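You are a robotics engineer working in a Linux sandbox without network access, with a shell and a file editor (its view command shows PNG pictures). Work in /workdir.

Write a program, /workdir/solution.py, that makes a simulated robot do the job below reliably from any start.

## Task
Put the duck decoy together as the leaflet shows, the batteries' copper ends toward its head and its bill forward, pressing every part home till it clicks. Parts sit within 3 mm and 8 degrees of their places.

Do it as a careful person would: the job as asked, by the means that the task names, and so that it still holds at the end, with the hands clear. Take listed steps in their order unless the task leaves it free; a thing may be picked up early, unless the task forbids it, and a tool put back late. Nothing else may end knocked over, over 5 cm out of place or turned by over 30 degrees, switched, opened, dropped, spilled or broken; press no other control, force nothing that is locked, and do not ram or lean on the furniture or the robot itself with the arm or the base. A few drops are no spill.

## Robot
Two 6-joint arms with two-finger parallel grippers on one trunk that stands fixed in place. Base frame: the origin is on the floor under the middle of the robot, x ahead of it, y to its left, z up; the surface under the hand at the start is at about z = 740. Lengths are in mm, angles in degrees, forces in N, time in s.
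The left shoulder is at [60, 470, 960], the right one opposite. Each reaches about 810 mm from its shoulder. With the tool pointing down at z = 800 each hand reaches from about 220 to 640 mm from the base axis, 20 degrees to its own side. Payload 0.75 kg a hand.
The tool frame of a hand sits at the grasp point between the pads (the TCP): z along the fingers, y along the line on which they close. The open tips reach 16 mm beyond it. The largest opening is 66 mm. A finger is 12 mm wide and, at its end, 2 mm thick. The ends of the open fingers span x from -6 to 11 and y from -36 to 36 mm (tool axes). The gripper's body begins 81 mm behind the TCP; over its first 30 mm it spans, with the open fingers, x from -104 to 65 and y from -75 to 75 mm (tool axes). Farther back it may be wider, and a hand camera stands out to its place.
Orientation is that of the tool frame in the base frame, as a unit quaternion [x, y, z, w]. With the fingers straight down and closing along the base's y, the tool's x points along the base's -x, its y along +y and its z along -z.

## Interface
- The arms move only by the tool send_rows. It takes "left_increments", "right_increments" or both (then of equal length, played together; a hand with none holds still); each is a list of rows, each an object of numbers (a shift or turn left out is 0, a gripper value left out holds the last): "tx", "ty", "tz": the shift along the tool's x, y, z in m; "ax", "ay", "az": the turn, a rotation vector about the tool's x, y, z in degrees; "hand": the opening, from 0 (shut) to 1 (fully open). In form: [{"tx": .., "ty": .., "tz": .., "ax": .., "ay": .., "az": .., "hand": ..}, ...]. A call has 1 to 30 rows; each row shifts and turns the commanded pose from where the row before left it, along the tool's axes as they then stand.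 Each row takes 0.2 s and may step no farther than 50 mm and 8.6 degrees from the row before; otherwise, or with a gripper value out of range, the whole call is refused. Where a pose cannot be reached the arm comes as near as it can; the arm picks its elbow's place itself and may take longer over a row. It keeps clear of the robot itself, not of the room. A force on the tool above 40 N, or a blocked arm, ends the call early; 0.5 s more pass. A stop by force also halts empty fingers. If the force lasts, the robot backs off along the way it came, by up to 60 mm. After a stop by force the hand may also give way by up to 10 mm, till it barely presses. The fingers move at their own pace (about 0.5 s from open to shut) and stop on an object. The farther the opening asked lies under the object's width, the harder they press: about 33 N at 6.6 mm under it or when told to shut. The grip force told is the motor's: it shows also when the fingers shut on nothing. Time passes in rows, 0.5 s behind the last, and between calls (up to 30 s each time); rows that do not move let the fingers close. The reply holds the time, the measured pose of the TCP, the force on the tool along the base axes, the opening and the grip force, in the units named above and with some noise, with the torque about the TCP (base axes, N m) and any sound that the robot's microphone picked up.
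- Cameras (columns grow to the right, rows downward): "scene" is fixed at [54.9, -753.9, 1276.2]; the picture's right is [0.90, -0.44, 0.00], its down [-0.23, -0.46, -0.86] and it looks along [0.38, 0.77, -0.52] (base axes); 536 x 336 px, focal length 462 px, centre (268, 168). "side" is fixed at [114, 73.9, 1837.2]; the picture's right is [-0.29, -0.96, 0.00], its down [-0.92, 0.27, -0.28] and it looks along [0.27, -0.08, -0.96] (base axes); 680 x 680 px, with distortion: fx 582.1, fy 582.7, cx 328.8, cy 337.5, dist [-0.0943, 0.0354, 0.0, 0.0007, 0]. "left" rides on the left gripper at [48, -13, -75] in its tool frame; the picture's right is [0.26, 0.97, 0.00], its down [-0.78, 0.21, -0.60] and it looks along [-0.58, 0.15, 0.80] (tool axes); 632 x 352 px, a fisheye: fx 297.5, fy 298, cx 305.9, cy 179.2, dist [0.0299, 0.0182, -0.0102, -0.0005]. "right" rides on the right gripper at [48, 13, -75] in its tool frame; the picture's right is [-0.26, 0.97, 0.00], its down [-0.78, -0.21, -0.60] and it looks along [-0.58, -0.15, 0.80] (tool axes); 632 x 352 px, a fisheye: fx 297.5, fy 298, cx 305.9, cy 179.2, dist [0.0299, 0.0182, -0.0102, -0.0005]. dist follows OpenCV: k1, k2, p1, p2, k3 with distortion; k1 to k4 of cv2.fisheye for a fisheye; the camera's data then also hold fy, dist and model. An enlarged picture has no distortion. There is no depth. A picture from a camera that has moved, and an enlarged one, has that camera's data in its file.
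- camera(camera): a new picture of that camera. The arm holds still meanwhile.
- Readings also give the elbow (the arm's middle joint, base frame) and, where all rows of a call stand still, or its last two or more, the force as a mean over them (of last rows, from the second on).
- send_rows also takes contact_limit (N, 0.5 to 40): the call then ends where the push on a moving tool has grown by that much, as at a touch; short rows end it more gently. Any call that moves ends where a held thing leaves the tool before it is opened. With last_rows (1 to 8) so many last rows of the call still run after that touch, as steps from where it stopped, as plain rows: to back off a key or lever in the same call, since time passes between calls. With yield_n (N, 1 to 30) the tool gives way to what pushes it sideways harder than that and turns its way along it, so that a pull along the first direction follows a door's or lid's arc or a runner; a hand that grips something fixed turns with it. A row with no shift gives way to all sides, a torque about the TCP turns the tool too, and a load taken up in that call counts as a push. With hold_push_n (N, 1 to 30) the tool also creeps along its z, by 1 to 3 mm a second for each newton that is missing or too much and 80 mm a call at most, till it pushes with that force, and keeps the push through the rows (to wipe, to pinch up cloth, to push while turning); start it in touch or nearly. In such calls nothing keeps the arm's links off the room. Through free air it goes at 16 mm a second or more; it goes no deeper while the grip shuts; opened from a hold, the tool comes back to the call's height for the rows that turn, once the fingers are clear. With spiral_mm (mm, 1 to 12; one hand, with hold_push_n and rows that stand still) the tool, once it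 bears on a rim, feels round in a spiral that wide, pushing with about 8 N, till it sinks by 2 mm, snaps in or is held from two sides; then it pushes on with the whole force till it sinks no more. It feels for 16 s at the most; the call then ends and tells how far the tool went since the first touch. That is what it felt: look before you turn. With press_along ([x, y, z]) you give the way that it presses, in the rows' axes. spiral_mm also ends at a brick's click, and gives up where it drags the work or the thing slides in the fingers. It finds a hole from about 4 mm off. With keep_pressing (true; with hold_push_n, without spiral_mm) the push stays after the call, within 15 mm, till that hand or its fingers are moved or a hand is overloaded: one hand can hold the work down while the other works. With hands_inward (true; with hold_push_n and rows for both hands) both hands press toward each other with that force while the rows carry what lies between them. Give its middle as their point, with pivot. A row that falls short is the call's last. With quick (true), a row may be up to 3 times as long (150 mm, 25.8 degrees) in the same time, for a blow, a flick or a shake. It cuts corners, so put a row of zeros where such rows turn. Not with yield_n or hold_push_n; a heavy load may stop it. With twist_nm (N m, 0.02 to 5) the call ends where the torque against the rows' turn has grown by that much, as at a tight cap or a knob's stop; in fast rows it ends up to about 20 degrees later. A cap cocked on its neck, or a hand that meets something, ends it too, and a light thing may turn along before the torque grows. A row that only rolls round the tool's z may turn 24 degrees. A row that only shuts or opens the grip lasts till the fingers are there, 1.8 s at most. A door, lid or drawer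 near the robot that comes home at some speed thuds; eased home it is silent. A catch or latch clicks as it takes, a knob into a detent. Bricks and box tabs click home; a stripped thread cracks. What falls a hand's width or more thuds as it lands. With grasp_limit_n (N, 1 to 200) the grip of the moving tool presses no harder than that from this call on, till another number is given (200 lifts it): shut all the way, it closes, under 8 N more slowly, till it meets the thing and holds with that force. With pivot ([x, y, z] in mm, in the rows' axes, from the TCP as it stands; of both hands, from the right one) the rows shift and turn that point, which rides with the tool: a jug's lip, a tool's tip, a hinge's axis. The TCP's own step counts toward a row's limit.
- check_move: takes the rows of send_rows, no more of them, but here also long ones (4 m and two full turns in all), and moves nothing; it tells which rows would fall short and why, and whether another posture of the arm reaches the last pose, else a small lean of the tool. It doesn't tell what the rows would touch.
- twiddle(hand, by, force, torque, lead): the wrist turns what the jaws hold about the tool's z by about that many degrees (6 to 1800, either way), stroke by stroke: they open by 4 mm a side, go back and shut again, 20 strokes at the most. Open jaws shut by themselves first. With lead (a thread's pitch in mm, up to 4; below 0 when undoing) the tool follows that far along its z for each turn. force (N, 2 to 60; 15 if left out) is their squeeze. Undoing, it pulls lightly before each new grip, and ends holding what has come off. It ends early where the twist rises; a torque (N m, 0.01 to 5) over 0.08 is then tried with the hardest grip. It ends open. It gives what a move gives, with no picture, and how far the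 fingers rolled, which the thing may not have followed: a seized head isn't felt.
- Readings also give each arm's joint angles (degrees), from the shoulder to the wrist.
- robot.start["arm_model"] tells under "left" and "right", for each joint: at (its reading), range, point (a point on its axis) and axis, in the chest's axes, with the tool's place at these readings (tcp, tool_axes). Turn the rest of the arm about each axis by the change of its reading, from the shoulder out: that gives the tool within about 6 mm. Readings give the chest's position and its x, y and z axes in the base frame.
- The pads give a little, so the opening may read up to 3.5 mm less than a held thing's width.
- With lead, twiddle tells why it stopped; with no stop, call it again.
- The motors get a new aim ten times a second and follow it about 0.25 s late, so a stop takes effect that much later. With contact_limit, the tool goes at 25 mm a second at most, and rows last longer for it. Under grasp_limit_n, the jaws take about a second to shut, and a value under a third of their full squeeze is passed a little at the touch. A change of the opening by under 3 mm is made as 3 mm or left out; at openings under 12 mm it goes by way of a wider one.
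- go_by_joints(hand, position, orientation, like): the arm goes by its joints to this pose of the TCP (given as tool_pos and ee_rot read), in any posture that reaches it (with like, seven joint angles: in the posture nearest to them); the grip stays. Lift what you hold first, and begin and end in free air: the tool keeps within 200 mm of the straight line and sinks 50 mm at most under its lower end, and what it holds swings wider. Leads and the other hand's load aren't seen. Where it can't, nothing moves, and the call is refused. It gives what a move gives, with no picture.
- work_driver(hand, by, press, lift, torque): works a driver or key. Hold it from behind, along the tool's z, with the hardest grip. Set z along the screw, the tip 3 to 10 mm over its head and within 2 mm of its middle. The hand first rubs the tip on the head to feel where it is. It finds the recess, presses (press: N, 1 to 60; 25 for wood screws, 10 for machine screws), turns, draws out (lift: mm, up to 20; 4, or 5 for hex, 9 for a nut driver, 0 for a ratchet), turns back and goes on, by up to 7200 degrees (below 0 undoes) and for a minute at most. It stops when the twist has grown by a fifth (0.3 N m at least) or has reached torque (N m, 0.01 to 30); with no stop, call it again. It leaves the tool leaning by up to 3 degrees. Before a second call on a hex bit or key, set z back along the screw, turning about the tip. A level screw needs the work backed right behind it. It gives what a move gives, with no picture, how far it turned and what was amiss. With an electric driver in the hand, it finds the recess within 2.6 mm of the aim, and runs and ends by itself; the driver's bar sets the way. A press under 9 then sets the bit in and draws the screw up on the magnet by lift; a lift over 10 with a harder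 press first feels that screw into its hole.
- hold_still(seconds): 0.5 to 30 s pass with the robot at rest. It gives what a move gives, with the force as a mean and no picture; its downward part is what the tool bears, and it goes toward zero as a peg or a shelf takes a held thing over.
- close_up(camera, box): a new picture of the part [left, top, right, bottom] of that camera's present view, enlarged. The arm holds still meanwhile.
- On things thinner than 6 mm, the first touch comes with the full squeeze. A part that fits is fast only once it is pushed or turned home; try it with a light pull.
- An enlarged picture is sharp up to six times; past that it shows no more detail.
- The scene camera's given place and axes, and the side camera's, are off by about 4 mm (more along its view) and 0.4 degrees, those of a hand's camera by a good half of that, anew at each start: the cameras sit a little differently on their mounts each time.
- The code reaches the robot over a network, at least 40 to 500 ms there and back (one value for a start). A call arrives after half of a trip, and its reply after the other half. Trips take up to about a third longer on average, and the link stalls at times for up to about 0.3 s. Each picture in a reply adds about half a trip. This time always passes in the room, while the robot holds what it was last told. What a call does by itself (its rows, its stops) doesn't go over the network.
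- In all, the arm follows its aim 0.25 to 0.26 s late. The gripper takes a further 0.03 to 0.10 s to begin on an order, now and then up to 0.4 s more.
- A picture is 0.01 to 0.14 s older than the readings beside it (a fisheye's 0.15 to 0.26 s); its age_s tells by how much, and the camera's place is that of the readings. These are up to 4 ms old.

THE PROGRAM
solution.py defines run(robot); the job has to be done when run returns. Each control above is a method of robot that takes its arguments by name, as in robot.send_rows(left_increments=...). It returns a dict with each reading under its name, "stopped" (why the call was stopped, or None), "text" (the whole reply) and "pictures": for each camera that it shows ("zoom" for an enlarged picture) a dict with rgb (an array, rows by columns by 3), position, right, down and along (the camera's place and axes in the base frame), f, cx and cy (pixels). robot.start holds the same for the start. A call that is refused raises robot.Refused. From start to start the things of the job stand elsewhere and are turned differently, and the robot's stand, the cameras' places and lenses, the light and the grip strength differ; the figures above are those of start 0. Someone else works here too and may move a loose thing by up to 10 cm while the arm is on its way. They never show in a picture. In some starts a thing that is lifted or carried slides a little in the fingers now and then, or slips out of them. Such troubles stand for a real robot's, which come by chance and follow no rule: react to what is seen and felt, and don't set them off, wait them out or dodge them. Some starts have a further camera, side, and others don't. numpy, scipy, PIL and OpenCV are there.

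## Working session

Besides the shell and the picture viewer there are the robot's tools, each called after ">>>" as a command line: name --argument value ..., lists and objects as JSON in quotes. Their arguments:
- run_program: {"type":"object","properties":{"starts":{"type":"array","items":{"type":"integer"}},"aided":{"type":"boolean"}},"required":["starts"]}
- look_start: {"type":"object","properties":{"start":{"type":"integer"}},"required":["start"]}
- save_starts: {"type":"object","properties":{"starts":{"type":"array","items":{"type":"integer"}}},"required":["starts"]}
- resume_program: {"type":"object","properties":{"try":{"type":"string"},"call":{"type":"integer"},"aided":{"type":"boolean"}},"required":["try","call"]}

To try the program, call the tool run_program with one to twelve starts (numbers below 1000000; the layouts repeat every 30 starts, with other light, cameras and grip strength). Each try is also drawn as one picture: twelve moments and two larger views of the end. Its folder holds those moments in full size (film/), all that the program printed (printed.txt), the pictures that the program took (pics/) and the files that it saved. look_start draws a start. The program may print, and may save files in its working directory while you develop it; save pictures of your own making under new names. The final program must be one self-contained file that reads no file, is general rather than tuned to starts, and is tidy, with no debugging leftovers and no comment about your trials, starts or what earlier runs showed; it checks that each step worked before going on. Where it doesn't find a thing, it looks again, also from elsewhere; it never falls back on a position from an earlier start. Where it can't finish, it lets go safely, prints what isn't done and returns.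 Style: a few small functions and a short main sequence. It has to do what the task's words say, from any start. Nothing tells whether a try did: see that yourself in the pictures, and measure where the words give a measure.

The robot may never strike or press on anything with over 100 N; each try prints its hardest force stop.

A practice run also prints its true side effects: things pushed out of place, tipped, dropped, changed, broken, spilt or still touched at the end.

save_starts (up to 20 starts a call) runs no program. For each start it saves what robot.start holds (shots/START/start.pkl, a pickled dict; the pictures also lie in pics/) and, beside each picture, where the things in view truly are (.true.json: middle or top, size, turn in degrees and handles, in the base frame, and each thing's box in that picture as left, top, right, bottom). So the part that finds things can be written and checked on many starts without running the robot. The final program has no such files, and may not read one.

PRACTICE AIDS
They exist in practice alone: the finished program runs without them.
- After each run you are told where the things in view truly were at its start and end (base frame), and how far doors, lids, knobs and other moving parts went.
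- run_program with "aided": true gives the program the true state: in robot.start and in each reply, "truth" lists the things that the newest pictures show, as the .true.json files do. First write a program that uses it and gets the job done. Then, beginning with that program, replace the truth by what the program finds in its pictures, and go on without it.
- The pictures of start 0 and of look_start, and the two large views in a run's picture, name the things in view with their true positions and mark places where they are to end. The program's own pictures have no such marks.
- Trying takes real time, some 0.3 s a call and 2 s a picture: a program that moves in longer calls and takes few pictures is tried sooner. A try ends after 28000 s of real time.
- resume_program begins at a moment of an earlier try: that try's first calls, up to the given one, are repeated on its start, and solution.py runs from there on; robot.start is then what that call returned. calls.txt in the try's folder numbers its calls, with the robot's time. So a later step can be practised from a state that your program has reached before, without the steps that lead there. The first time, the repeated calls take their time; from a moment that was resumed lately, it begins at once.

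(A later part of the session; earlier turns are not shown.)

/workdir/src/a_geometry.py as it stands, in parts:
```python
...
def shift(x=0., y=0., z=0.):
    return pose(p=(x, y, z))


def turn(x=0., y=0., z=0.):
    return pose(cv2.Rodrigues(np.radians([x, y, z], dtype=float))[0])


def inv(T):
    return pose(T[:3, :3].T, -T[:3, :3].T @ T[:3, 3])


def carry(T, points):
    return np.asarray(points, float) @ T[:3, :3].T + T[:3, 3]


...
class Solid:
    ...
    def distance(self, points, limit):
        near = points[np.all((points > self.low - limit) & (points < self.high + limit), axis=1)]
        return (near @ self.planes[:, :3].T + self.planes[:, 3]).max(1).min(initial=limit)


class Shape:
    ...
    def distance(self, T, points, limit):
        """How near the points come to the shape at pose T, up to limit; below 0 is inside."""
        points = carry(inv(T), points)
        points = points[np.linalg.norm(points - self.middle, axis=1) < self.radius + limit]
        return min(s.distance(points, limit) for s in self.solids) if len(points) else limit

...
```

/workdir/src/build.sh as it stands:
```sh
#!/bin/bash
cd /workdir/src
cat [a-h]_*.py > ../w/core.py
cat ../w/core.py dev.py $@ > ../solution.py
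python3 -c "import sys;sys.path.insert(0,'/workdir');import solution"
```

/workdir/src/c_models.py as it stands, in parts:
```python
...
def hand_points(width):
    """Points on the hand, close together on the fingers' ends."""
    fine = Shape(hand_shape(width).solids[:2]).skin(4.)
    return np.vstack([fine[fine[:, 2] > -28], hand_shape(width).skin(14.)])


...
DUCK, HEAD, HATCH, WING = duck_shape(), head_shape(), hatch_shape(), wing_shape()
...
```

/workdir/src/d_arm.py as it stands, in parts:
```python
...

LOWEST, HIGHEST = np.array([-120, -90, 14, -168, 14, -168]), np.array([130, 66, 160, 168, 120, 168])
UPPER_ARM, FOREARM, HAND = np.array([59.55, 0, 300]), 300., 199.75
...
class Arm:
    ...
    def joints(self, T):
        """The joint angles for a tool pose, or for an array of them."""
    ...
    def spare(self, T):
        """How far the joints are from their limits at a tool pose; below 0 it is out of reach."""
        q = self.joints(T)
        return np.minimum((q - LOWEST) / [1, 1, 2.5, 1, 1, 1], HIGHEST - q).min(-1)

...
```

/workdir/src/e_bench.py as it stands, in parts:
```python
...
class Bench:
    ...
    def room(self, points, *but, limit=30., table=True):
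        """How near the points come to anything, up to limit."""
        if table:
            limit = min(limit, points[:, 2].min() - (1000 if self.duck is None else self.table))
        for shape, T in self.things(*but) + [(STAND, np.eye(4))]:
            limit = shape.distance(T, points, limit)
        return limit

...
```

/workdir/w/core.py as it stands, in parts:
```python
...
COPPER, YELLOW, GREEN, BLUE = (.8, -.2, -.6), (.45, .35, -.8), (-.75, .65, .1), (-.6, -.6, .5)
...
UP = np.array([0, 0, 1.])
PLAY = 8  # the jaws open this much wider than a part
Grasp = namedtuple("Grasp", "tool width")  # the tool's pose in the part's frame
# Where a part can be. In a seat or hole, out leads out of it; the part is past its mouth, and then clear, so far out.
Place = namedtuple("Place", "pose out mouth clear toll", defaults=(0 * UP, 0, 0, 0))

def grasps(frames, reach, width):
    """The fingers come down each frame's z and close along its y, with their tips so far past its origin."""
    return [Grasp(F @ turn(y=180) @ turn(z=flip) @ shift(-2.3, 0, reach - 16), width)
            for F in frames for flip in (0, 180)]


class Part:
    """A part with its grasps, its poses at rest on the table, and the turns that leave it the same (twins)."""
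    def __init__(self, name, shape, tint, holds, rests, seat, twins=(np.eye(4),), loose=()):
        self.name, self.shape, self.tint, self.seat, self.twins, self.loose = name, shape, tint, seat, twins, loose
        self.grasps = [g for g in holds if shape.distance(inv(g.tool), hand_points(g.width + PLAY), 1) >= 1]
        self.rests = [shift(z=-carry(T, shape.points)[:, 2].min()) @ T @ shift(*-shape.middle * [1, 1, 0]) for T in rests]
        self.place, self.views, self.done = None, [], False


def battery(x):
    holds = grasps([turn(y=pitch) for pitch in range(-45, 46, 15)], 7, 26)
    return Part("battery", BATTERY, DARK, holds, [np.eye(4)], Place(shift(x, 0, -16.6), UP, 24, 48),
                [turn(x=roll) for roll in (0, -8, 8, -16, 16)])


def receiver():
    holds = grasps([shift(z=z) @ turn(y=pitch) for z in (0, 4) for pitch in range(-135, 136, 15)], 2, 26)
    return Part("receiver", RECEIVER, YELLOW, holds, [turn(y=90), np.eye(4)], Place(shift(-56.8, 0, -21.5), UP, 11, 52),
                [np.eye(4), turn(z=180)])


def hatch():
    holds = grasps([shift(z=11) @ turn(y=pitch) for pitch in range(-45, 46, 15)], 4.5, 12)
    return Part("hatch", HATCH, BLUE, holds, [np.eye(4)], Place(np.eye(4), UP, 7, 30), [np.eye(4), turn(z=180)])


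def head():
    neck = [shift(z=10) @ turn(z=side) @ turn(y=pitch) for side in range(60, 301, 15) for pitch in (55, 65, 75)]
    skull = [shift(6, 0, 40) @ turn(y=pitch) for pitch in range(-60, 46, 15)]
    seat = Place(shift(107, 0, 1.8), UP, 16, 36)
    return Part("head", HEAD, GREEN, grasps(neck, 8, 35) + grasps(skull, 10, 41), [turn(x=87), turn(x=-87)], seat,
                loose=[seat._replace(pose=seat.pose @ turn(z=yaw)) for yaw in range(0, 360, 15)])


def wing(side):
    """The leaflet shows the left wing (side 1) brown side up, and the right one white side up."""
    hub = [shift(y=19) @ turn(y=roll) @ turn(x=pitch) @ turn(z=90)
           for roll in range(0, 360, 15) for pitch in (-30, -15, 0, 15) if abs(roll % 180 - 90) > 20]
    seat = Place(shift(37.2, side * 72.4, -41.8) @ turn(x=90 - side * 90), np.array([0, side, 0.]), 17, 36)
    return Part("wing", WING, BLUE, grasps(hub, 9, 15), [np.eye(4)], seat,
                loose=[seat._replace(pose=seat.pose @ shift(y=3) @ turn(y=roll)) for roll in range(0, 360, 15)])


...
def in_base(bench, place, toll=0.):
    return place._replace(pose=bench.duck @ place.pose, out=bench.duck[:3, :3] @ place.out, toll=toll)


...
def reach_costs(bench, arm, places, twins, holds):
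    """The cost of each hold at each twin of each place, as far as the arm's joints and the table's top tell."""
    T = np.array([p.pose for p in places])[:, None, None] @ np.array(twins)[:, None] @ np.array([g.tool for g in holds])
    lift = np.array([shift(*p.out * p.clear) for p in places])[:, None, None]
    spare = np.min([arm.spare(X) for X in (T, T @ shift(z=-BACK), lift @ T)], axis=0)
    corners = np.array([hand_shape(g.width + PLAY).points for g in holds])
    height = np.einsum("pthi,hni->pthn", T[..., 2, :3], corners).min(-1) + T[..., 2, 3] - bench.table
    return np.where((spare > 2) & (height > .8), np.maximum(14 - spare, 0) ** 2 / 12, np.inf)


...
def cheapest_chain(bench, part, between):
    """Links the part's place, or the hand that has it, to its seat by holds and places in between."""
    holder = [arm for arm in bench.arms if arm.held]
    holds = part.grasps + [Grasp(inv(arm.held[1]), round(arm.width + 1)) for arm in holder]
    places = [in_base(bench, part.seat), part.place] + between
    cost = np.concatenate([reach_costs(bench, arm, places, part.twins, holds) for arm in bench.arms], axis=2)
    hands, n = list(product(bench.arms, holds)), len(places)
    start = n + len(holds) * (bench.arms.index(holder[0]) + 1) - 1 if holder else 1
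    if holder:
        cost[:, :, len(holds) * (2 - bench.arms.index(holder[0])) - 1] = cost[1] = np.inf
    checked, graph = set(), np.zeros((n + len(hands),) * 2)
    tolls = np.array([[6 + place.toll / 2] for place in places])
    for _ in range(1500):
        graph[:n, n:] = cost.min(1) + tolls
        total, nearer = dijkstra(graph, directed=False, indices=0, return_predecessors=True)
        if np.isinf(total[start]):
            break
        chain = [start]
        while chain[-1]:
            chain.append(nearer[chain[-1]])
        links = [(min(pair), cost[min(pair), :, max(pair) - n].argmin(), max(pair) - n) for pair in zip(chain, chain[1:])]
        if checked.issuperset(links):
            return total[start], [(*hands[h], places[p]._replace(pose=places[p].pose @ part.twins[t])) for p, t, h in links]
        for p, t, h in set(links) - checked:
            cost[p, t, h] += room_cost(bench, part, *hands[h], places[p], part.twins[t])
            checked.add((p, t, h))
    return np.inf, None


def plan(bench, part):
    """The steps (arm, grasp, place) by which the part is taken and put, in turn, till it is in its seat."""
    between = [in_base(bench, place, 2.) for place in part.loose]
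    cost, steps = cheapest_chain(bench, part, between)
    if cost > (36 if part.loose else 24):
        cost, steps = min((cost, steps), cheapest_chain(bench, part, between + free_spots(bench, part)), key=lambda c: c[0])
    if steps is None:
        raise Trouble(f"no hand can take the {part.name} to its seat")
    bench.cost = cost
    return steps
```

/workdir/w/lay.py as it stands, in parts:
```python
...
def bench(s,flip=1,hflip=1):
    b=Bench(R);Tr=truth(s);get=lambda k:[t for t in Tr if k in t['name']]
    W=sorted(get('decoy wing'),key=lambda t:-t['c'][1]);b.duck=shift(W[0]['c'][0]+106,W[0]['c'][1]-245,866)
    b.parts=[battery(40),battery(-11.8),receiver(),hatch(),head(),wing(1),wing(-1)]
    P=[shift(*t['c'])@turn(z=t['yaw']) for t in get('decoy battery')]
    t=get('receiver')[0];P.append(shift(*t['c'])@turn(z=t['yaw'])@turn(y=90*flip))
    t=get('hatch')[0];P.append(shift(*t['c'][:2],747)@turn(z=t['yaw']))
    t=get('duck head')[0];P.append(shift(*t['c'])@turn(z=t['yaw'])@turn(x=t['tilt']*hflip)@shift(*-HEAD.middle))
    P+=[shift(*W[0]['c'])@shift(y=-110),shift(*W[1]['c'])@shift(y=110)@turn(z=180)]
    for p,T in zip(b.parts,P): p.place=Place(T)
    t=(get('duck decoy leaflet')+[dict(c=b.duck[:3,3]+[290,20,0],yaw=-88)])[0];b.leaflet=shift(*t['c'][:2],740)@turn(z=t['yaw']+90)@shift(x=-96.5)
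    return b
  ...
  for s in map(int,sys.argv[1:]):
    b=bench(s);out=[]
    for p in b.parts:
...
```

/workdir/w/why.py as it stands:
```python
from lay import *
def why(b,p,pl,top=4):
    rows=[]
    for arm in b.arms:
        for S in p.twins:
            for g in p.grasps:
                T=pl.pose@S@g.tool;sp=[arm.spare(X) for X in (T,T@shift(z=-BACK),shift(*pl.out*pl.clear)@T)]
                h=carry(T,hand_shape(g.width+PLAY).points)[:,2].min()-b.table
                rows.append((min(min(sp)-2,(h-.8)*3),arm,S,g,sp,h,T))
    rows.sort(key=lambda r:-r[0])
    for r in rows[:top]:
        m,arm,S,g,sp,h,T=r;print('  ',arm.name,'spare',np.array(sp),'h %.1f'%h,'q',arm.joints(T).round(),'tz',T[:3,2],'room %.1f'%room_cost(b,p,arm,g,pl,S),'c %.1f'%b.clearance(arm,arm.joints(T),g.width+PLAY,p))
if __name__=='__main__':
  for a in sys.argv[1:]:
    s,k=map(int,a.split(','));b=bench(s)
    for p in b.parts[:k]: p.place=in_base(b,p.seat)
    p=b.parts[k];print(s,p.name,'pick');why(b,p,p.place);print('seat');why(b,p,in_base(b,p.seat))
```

```bash
cd /workdir/w; python3 - <<'E'
from why import *
print([ (j['range']) for j in START['arm_model']['right']['joints']] if 'joints' in START['arm_model']['right'] else START['arm_model']['right'])
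b=bench(0)
for p in b.parts[:4]: p.place=in_base(b,p.seat)
p=b.parts[4];seat=in_base(b,p.seat).pose
for z in (9,12,15):
  for el in (0,10,20,30,40):
    o=[]
    for side in (60,75,90,105,120,150,180):
        r=[]
        for g in grasps([shift(z=z)@turn(z=side)@turn(y=90-el)],6,35):
            H=hand_points(43);r.append('%4.1f/%5.1f'%(HEAD.distance(inv(g.tool),H,9),b.room(carry(seat@g.tool,H),p,limit=9)))
        o.append(r[0]+' '+r[1].split('/')[1])
    print(z,'%2d'%el,' | '.join(o))
E
```

```text
{'at': [37.85, -3.84, 0.0, 83.75, -0.04, 100.64, 37.73], 'range': [[-175.0, 175.0], [-104.0, 70.0], [0.0, 0.0], [2.0, 178.0], [-175.0, 175.0], [-105.0, 126.0], [-175.0, 175.0]], 'point': [[60.0, -470.0, -48.1], [60.0, -470.0, 0.0], [60.0, -470.0, 0.0], [91.1, -445.9, 303.3], [246.5, -325.0, 338.3], [324.3, -264.6, 355.9], [323.5, -265.3, 251.1]], 'axis': [[0.0, 0.0, 1.0], [-0.6137, 0.7896, 0.0], [0.0, 0.0, 0.0], [-0.6137, 0.7896, 0.0], [0.7774, 0.6042, 0.1752], [-0.6136, 0.7897, -0.0007], [-0.0072, -0.0065, -1.0]], 'slides': [False, False, False, False, False, False, False], 'tcp': [322.9, -265.9, 156.1], 'tool_axes': [[-1.0, -0.0013, 0.0064], [-0.0013, 1.0, -0.0065], [-0.0064, -0.0065, -1.0]]}
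9  0  3.2/-13.1  -5.1 |  3.1/  2.7   2.7 |  3.5/ -2.5  -2.7 |  3.4/ -3.9  -3.4 |  3.4/ -4.1  -6.5 |  3.4/-11.1 -12.5 |  3.5/-22.7 -15.9
9 10 -1.4/  3.5   3.6 |  1.2/  3.5   3.6 |  2.4/ -1.3  -1.4 |  3.4/ -1.8  -1.4 |  3.4/ -2.7  -2.2 |  3.4/-10.5 -10.3 |  3.4/-20.1  -3.2
9 20 -6.1/  3.6   3.7 | -2.0/  3.5   3.7 |  0.4/  1.4   2.3 |  2.4/  1.2   1.9 |  3.4/  1.2   1.9 |  3.4/-10.7  -2.5 |  3.4/-21.5  -4.0
9 30 -7.7/  3.5   3.9 | -5.8/  3.6   3.9 | -2.9/  3.6   3.9 |  0.2/  2.9   3.9 |  2.8/  3.0   3.9 |  3.4/ -8.4  -0.5 |  3.5/ -3.5  -0.5
9 40 -10.3/  3.7   4.3 | -9.4/  3.7   4.3 | -6.4/  3.7   4.3 | -3.1/  3.7   4.3 |  0.1/  3.7   4.3 |  3.5/  3.7   4.3 |  3.6/ -3.3   2.7
12  0  0.4/-11.7  -3.7 |  0.4/  2.7   2.7 |  1.5/ -2.5  -2.0 |  3.1/ -3.5  -3.2 |  3.4/ -3.5  -4.9 |  3.4/-10.3 -12.5 |  3.5/-20.1 -12.9
12 10 -4.1/  5.5   5.7 | -1.3/  3.9   3.7 | -0.1/ -0.9  -0.2 |  1.7/ -1.4  -0.9 |  3.4/ -2.4  -1.3 |  3.4/-10.5 -10.3 |  3.4/-20.1  -1.3
12 20 -7.8/  5.6   5.6 | -4.0/  4.7   5.6 | -1.8/  4.2   4.9 |  0.3/  4.2   4.9 |  2.6/  4.2   4.9 |  3.4/-11.1  -2.5 |  3.4/-21.5  -4.0
12 30 -9.3/  5.0   5.0 | -7.6/  5.0   5.0 | -4.4/  5.0   5.0 | -1.3/  5.0   5.0 |  0.9/  5.0   5.0 |  3.4/ -7.4   0.6 |  3.5/ -3.5   0.6
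12 40 -11.3/  4.6   4.6 | -11.1/  4.6   4.6 | -7.8/  4.6   4.6 | -4.1/  4.6   4.6 | -0.9/  4.6   4.6 |  2.8/  4.6   4.6 |  3.6/ -1.9   4.3
15  0 -2.1/-10.4  -2.4 | -2.2/  2.7   3.3 | -1.0/ -1.5  -1.4 |  0.4/ -3.5  -1.8 |  1.7/ -3.5  -4.6 |  3.5/-11.3  -9.9 |  3.6/-20.1  -9.9
15 10 -6.2/  6.8   7.3 | -3.8/  3.9   4.9 | -2.5/  1.3   2.5 | -0.4/  0.4   1.7 |  1.8/ -0.6  -1.0 |  3.4/-11.7 -10.3 |  3.5/-20.1  -1.0
15 20 -7.8/  8.6   8.6 | -6.1/  7.3   7.9 | -4.3/  7.2   7.7 | -1.9/  7.2   7.6 |  0.6/  7.2   7.7 |  3.5/-12.1  -2.5 |  3.4/-20.1  -3.0
15 30 -10.8/  8.0   8.0 | -9.0/  8.0   8.0 | -6.0/  7.5   7.8 | -3.5/  7.5   8.0 | -0.7/  8.0   8.0 |  3.4/ -6.4   3.6 |  3.5/ -1.1   2.7
15 40 -11.2/  7.6   7.6 | -12.2/  7.6   7.6 | -8.8/  7.6   7.6 | -5.3/  7.6   7.6 | -2.3/  7.6   7.6 |  2.6/  7.6   7.6 |  3.7/ -1.9   7.3
```

```bash
cd /workdir/src && python3 - <<'E'
s=open('d_arm.py').read()
s=s.replace("np.array([-120, -90, 14, -168, 14, -168]), np.array([130, 66, 160, 168, 120, 168])","np.array([-120, -90, 14, -172, 12, -172]), np.array([130, 69, 160, 172, 123, 172])")
s=s.replace("""        q = self.joints(T)
        return np.minimum(""","""        q = self.joints(T) - self.error[:6]
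        return np.minimum(""")
open('d_arm.py','w').write(s)
s=open('g_plan.py').read()
s=s.replace("""    return np.where((spare > 2) & (height > .8), np.maximum(14 - spare, 0) ** 2 / 12, np.inf)""",
"""    fit_for = np.array([[g.firm or not p.mouth for g in holds] for p in places])[:, None]
    return np.where((spare > 2) & (height > .8) & fit_for, np.maximum(12 - spare, 0) ** 2 / 16 + 2 / height, np.inf)""")
s=s.replace("np.maximum(12 - spare, 0) ** 2 / 16 + 2 / height","np.maximum(12 - spare, 0) ** 2 / 16")
s=s.replace("Grasp(inv(arm.held[1]), round(arm.width + 1))","Grasp(inv(arm.held[1]), round(arm.width + 1), part.firm)")
s=s.replace("if cost > (36 if part.loose else 24):","if cost > (40 if part.loose else 26):")
open('g_plan.py','w').write(s)
s=open('f_parts.py').read()
s=s.replace('''Grasp = namedtuple("Grasp", "tool width")  # the tool's pose in the part's frame''','''Grasp = namedtuple("Grasp", "tool width firm")  # tool is in the part's frame; only a firm grasp serves for fitting''')
s=s.replace("def grasps(frames, reach, width):","def grasps(frames, reach, width, firm=True):").replace("reach - 16), width)","reach - 16), width, firm)")
s=s.replace("hand_points(g.width + PLAY), 1) >= 1]","hand_points(g.width + PLAY), 2) >= 2]")
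s=s.replace("self.place, self.views, self.done = None, [], False","self.place, self.views, self.firm = None, [], True")
s=s.replace("""    holds = grasps([turn(y=pitch) for pitch in range(-45, 46, 15)], 7, 26)
""","""    holds = grasps(FAN, 6, 26) + grasps([turn(z=90) @ F for F in FAN], 6, 50, False)
""")
s=s.replace("""for pitch in range(-135, 136, 15)], 2, 26)
""","""for pitch in range(-135, 136, 15)], 2, 26)
    holds += grasps([turn(y=face) @ turn(z=90) @ F for face in (-90, 90) for F in FAN], 2, 25, False)
""")
s=s.replace("""    holds = grasps([shift(z=11) @ turn(y=pitch) for pitch in range(-45, 46, 15)], 4.5, 12)
""","""    holds = [g for yaw, width in ((0, 12), (90, 47))
             for g in grasps([shift(z=12) @ turn(z=yaw) @ F for F in FAN], 4.5, width)]
""")
s=s.replace("""PLAY = 8 ""","""FAN = [turn(y=pitch) for pitch in range(-45, 46, 15)]
PLAY = 8 """)
a=s.index("    neck = [");b=s.index("def wing(")
s=s[:a]+'''    neck = [shift(z=9.5) @ turn(z=side * around) @ turn(y=90 - min(rise, (around - 80) * .8))
            for side in (1, -1) for around in (60, 75, 90, 100, 110, 120, 135, 150) for rise in (-40, -20, 0, 20, 40)]
    holds = grasps(np.unique(neck, axis=0), 6, 35) + grasps([shift(6, 0, 40) @ F for F in FAN], 10, 41)
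    holds += grasps([shift(46, 0, 34.4) @ turn(y=14) @ turn(x=side) @ F for side in (90, -90) for F in FAN], 6, 17, False)
    seat = Place(shift(107, 0, 1.8), UP, 16, 36)
    return Part("head", HEAD, GREEN, holds, [turn(x=87), turn(x=-87)], seat,
                loose=[seat._replace(pose=seat.pose @ turn(z=yaw)) for yaw in range(0, 360, 15)])


'''+s[b:]
s=s.replace("hand_points(g.width + PLAY), 2) >= 2]","hand_points(g.width + PLAY), 2) >= 1.8]")
open('f_parts.py','w').write(s)
s=open('../w/lay.py').read()
s=s.replace("@shift(*-HEAD.middle))","@shift(*-HEAD.middle));P[-1][2,3]+=max(0,740-carry(P[-1],HEAD.points)[:,2].min())")
s=s.replace("b=bench(s);out=[]","b=bench(s%30,*[(1,1),(-1,-1)][s//30]);out=[]")
open('../w/lay.py','w').write(s)
E
./build.sh; cd ../w; python3 -c "
from core import *
for p in (battery(0),receiver(),hatch(),head(),wing(1)): print(p.name,len(p.grasps),sum(not g.firm for g in p.grasps))"
export OMP_NUM_THREADS=1 OPENBLAS_NUM_THREADS=1; (timeout 560 python3 lay.py $(seq 0 14) > l1.txt 2>&1 &  timeout 560 python3 lay.py $(seq 15 29) > l2.txt 2>&1; wait); cat l1.txt l2.txt
```

```text
battery 28 14
receiver 104 28
hatch 28 0
head 160 20
wing 114 0
0 batt 20 Rs 0s         batt 19 Rs 0s         rece 31 LtLs 3s       hatc 12 Ls 0s         head 44 RhLhRs 4s     wing 12 Ls 0s         wing 28 RhRs 0s       
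1 batt 30 RtLs 5s       batt 31 RtLs 3s       rece 31 LtLs 2s       hatc 12 Ls 0s         head 30 RhLs 0s       wing 12 Ls 0s         wing 41 RhRhRs 3s     
2 batt 34 RtLs 4s       batt 18 Ls 0s         rece 32 LtLs 2s       hatc 12 Ls 0s         head 33 RtLs 1s       wing 12 Ls 0s         wing 30 RhRs 0s       
3 batt 17 Rs 0s         batt 17 Rs 0s         rece 38 LtRs 3s       hatc 12 Ls 0s         head 34 RhRs 1s       wing 12 Ls 0s         wing 27 RhRs 1s       
4 batt 17 Rs 0s         batt 31 RtRs 8s       rece 62 LtLtLtRs 16s  hatc 12 Ls 0s         head 36 RhRs 1s       wing 12 Ls 0s         wing 28 RhRs 1s       
5 batt 17 Rs 0s         batt 16 Rs 0s         rece 40 LtRs 3s       hatc 12 Ls 0s         head 31 RhRs 1s       wing 12 Ls 0s         wing 27 RhRs 1s       
6 batt 31 RtLs 3s       batt 31 RtLs 4s       rece 50 LtLtLs 5s     hatc 12 Ls 0s         head 38 RtLs 2s       wing 12 Ls 0s         wing 30 RhRs 0s       
7 batt 18 Rs 0s         batt 17 Rs 0s         rece 47 LtLtLs 6s     hatc 12 Ls 0s         head 42 RhRhLs 3s     wing 12 Ls 0s         wing 27 RhRs 1s       
8 batt 23 Rs 0s         batt 17 Rs 0s         rece 45 LtLtRs 4s     hatc 12 Ls 0s         head NONE 0s          wing 12 Ls 0s         wing 28 RhRs 0s       
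9 batt 31 RtLs 2s       batt 33 RtLs 2s       rece NONE 1s          hatc 12 Ls 0s         head 20 Ls 0s         wing 12 Ls 0s         wing 30 RhRs 0s       
10 batt 35 RtLs 1s       batt 31 RtLs 4s       rece 31 LtLs 3s       hatc 12 Ls 0s         head 34 LtLs 5s       wing 12 Ls 0s         wing 30 RhRs 0s       
11 batt 31 RtLs 1s       batt 30 RtLs 4s       rece 46 LtLtLs 7s     hatc 12 Ls 0s         head 21 Ls 0s         wing 12 Ls 0s         wing 41 RhRhRs 2s     
12 batt 52 RtLtLs 5s     batt 24 Ls 0s         rece 57 LtLtLs 4s     hatc 12 Ls 0s         head 31 RtLs 1s       wing 12 Ls 0s         wing 48 RhRhRs 1s     
13 batt 32 LtLs 5s       batt 31 RtLs 4s       rece 31 LtLs 3s       hatc 12 Ls 0s         head 36 RtLs 3s       wing 12 Ls 0s         wing 30 RhRs 0s       
14 batt 30 RtLs 3s       batt 31 RtLs 5s       rece 32 LtLs 2s       hatc 12 Ls 0s         head 36 RtLs 4s       wing 12 Ls 0s         wing 30 RhRs 0s       
15 batt 17 Rs 0s         batt 20 Rs 0s         rece 47 LtRtRs 5s     hatc 24 Ls 0s         head 33 RhRs 1s       wing 12 Rs 0s         wing 30 RhRs 1s       
16 batt 31 RtLs 4s       batt 31 RtLs 4s       rece 32 LtLs 2s       hatc 12 Ls 0s         head 17 Ls 0s         wing 12 Ls 0s         wing 30 RhRs 0s       
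17 batt 17 Rs 0s         batt 17 Rs 0s         rece 65 LtLtLtRs 8s   hatc 12 Ls 0s         head 32 RhRs 1s       wing 12 Ls 0s         wing 27 RhRs 1s       
18 batt 17 Rs 0s         batt 17 Rs 0s         rece 36 LtRs 3s       hatc 12 Ls 0s         head 35 RhRs 1s       wing 13 Ls 0s         wing 27 RhRs 1s       
19 batt 31 RtLs 3s       batt 36 RtLs 1s       rece 46 LtLtLs 11s    hatc 12 Ls 0s         head 17 Ls 0s         wing 12 Ls 0s         wing 30 RhRs 0s       
20 batt 34 RtLs 3s       batt 31 RtLs 5s       rece 32 LtLs 2s       hatc 12 Ls 0s         head 36 RtLs 2s       wing 12 Ls 0s         wing 30 RhRs 0s       
21 batt 32 LtLs 4s       batt 31 LtLs 5s       rece 31 LtLs 2s       hatc 12 Ls 0s         head 31 RtLs 1s       wing 12 Ls 0s         wing 42 LhLhLs 2s     
22 batt 21 Rs 0s         batt 22 Rs 0s         rece 49 LtLtRs 3s     hatc 18 Ls 0s         head 31 RtLs 1s       wing 12 Ls 0s         wing 28 RhRs 0s       
23 batt 31 RtLs 2s       batt 42 RtLs 1s       rece 31 LtLs 2s       hatc 12 Ls 0s         head 39 RtLs 3s       wing 12 Ls 0s         wing 30 RhRs 0s       
24 batt 31 RtLs 1s       batt 31 RtLs 4s       rece 32 LtLs 2s       hatc 12 Ls 0s         head 42 RtLtLs 2s     wing 12 Ls 0s         wing 30 RhRs 0s       
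25 batt 17 Rs 0s         batt 17 Rs 0s         rece 32 LtLs 2s       hatc 12 Ls 0s         head 42 RhRhLs 4s     wing 12 Ls 0s         wing 27 RhRs 1s       
26 batt 31 RtLs 3s       batt 32 RtLs 4s       rece 33 LtLs 3s       hatc 12 Ls 0s         head 29 RtLs 1s       wing 12 Ls 0s         wing 41 RhRhRs 3s     
27 batt 43 LtLs 9s       batt 18 Rs 0s         rece 47 LtLtLs 10s    hatc 12 Ls 0s         head 39 RtLs 3s       wing 12 Ls 0s         wing 28 RhRs 0s       
28 batt 31 RtLs 2s       batt NONE 0s          rece 48 LtLtLs 7s     hatc 12 Ls 0s         head 21 Ls 0s         wing 12 Ls 0s         wing 43 RhLhLs 2s     
29 batt 43 RtLs 16s      batt 31 RtRs 10s      rece 47 LtLtLs 10s    hatc 12 Ls 0s         head 46 RhRhLs 6s     wing 12 Ls 0s         wing 28 RhRs 0s       
```

```bash
cd /workdir/w; export OMP_NUM_THREADS=1 OPENBLAS_NUM_THREADS=1; sed -i 's/def why(b,p,pl,top=4)/def why(b,p,pl,top=7)/; s/;print(.seat.);why(b,p,in_base(b,p.seat))//' why.py; python3 why.py 8,4 9,2 28,1; cat ../src/f_parts.py | sed -n 1,70p
```

```text
8 head pick
   right spare [6.49 3.48 6.49] h 11.6 q [ 53.  63.  55. -27.  20.  38.] tz [ 0.54  0.47 -0.7 ] room inf c -14.0
   right spare [6.63 2.83 6.63] h 4.0 q [  53.   62.   56.  -29.   19. -140.] tz [ 0.54  0.47 -0.7 ] room inf c -20.8
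   left spare [-1.72 -0.44 -1.72] h 12.2 q [ 47.  71.  27. -16.  84. -93.] tz [ 0.18  0.21 -0.96] room inf c -12.0
   left spare [-1.86  0.73 -1.86] h 11.6 q [ 51.  71.  31. -31.  82.  94.] tz [ 0.38  0.35 -0.86] room inf c -14.2
   left spare [-1.91 -1.04 -1.91] h 12.2 q [ 47.  71.  27. -16.  84.  86.] tz [ 0.18  0.21 -0.96] room inf c -1.2
   left spare [-2.05  0.55 -2.05] h 11.6 q [ 52.  71.  31. -31.  82. -85.] tz [ 0.38  0.35 -0.86] room inf c -18.8
   right spare [-2.81 11.26 -2.81] h 11.6 q [  52.   72.   29.   -6.   48. -162.] tz [ 0.38  0.35 -0.86] room inf c -18.8
9 receiver pick
   left spare [14.91 21.49 14.91] h 3.7 q [12. 54. 62. -3. 49. 11.] tz [ 0.26 -0.01 -0.97] room inf c -9.8
   left spare [15.75 22.11 15.75] h 3.7 q [12. 53. 64. -3. 48. 11.] tz [ 0.26 -0.01 -0.97] room inf c -9.5
   left spare [14.91 21.49 14.91] h 3.7 q [12. 54. 62. -3. 49. 11.] tz [ 0.26 -0.01 -0.97] room inf c -9.8
   left spare [15.75 22.11 15.75] h 3.7 q [12. 53. 64. -3. 48. 11.] tz [ 0.26 -0.01 -0.97] room inf c -9.5
   left spare [10.46 12.04 10.46] h 2.7 q [ 13.  47.  81. -13.  22.  21.] tz [ 0.5  -0.03 -0.87] room inf c -7.2
   left spare [ 9.81 11.52  9.81] h 2.7 q [ 13.  47.  83. -14.  22.  22.] tz [ 0.5  -0.03 -0.87] room inf c -5.0
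   left spare [10.46 12.04 10.46] h 2.7 q [ 13.  47.  81. -13.  22.  21.] tz [ 0.5  -0.03 -0.87] room inf c -7.2
28 battery pick
   left spare [1.26 1.65 1.26] h 0.5 q [ 41.  68.  46. -19.  20.   1.] tz [ 0.62 -0.4  -0.68] room inf c 0.5
   left spare [0.98 2.36 0.98] h 2.7 q [ 39.  68.  45.   2.  22. -13.] tz [ 0.55 -0.46 -0.7 ] room 2.9 c 2.7
   left spare [0.02 6.55 0.02] h 5.2 q [ 37.  69.  42.  18.  25. -24.] tz [ 0.47 -0.53 -0.71] room 4.5 c 2.0
   left spare [0.63 5.69 0.63] h 0.1 q [ 37.  68.  44.  19.  24. 155.] tz [ 0.47 -0.53 -0.71] room inf c -0.4
   left spare [-1.71 12.42 -1.71] h 2.7 q [ 35.  71.  39.  30.  30. -30.] tz [ 0.4  -0.59 -0.7 ] room inf c -0.7
   right spare [-3.45  4.3  -3.45] h 5.2 q [40. 72. 36.  3. 26. -4.] tz [ 0.53  0.48 -0.69] room 0.8 c 5.2
   right spare [-4.14 -2.16 -4.14] h 0.1 q [ 40.  72.  36.   3.  27. 176.] tz [ 0.53  0.47 -0.71] room inf c 0.1


# ---------------------------------------------------------------- the parts

UP = np.array([0, 0, 1.])
FAN = [turn(y=pitch) for pitch in range(-45, 46, 15)]
PLAY = 8  # the jaws open this much wider than a part
Grasp = namedtuple("Grasp", "tool width firm")  # tool is in the part's frame; only a firm grasp serves for fitting
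# Where a part can be. In a seat or hole, out leads out of it; the part is past its mouth, and then clear, so far out.
Place = namedtuple("Place", "pose out mouth clear toll", defaults=(0 * UP, 0, 0, 0))


def grasps(frames, reach, width, firm=True):
    """The fingers come down each frame's z and close along its y, with their tips so far past its origin."""
    return [Grasp(F @ turn(y=180) @ turn(z=flip) @ shift(-2.3, 0, reach - 16), width, firm)
            for F in frames for flip in (0, 180)]


class Part:
    """A part with its grasps, its poses at rest on the table, and the turns that leave it the same (twins)."""

    def __init__(self, name, shape, tint, holds, rests, seat, twins=(np.eye(4),), loose=()):
        self.name, self.shape, self.tint, self.seat, self.twins, self.loose = name, shape, tint, seat, twins, loose
        self.grasps = [g for g in holds if shape.distance(inv(g.tool), hand_points(g.width + PLAY), 2) >= 1.8]
        self.rests = [shift(z=-carry(T, shape.points)[:, 2].min()) @ T @ shift(*-shape.middle * [1, 1, 0]) for T in rests]
        self.place, self.views, self.firm = None, [], True


def battery(x):
    holds = grasps(FAN, 6, 26) + grasps([turn(z=90) @ F for F in FAN], 6, 50, False)
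    return Part("battery", BATTERY, DARK, holds, [np.eye(4)], Place(shift(x, 0, -16.6), UP, 24, 48),
                [turn(x=roll) for roll in (0, -8, 8, -16, 16)])


def receiver():
    holds = grasps([shift(z=z) @ turn(y=pitch) for z in (0, 4) for pitch in range(-135, 136, 15)], 2, 26)
    holds += grasps([turn(y=face) @ turn(z=90) @ F for face in (-90, 90) for F in FAN], 2, 25, False)
    return Part("receiver", RECEIVER, YELLOW, holds, [turn(y=90), np.eye(4)], Place(shift(-56.8, 0, -21.5), UP, 11, 52),
                [np.eye(4), turn(z=180)])


def hatch():
    holds = [g for yaw, width in ((0, 12), (90, 47))
             for g in grasps([shift(z=12) @ turn(z=yaw) @ F for F in FAN], 4.5, width)]
    return Part("hatch", HATCH, BLUE, holds, [np.eye(4)], Place(np.eye(4), UP, 7, 30), [np.eye(4), turn(z=180)])


def head():
    neck = [shift(z=9.5) @ turn(z=side * around) @ turn(y=90 - min(rise, (around - 80) * .8))
            for side in (1, -1) for around in (60, 75, 90, 100, 110, 120, 135, 150) for rise in (-40, -20, 0, 20, 40)]
    holds = grasps(np.unique(neck, axis=0), 6, 35) + grasps([shift(6, 0, 40) @ F for F in FAN], 10, 41)
    holds += grasps([shift(46, 0, 34.4) @ turn(y=14) @ turn(x=side) @ F for side in (90, -90) for F in FAN], 6, 17, False)
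    seat = Place(shift(107, 0, 1.8), UP, 16, 36)
    return Part("head", HEAD, GREEN, holds, [turn(x=87), turn(x=-87)], seat,
                loose=[seat._replace(pose=seat.pose @ turn(z=yaw)) for yaw in range(0, 360, 15)])


def wing(side):
    """The leaflet shows the left wing (side 1) brown side up, and the right one white side up."""
    hub = [shift(y=19) @ turn(y=roll) @ turn(x=pitch) @ turn(z=90)
           for roll in range(0, 360, 15) for pitch in (-30, -15, 0, 15) if abs(roll % 180 - 90) > 20]
    seat = Place(shift(37.2, side * 72.4, -41.8) @ turn(x=90 - side * 90), np.array([0, side, 0.]), 17, 36)
    return Part("wing", WING, BLUE, grasps(hub, 9, 15), [np.eye(4)], seat,
                loose=[seat._replace(pose=seat.pose @ shift(y=3) @ turn(y=roll)) for roll in range(0, 360, 15)])
```

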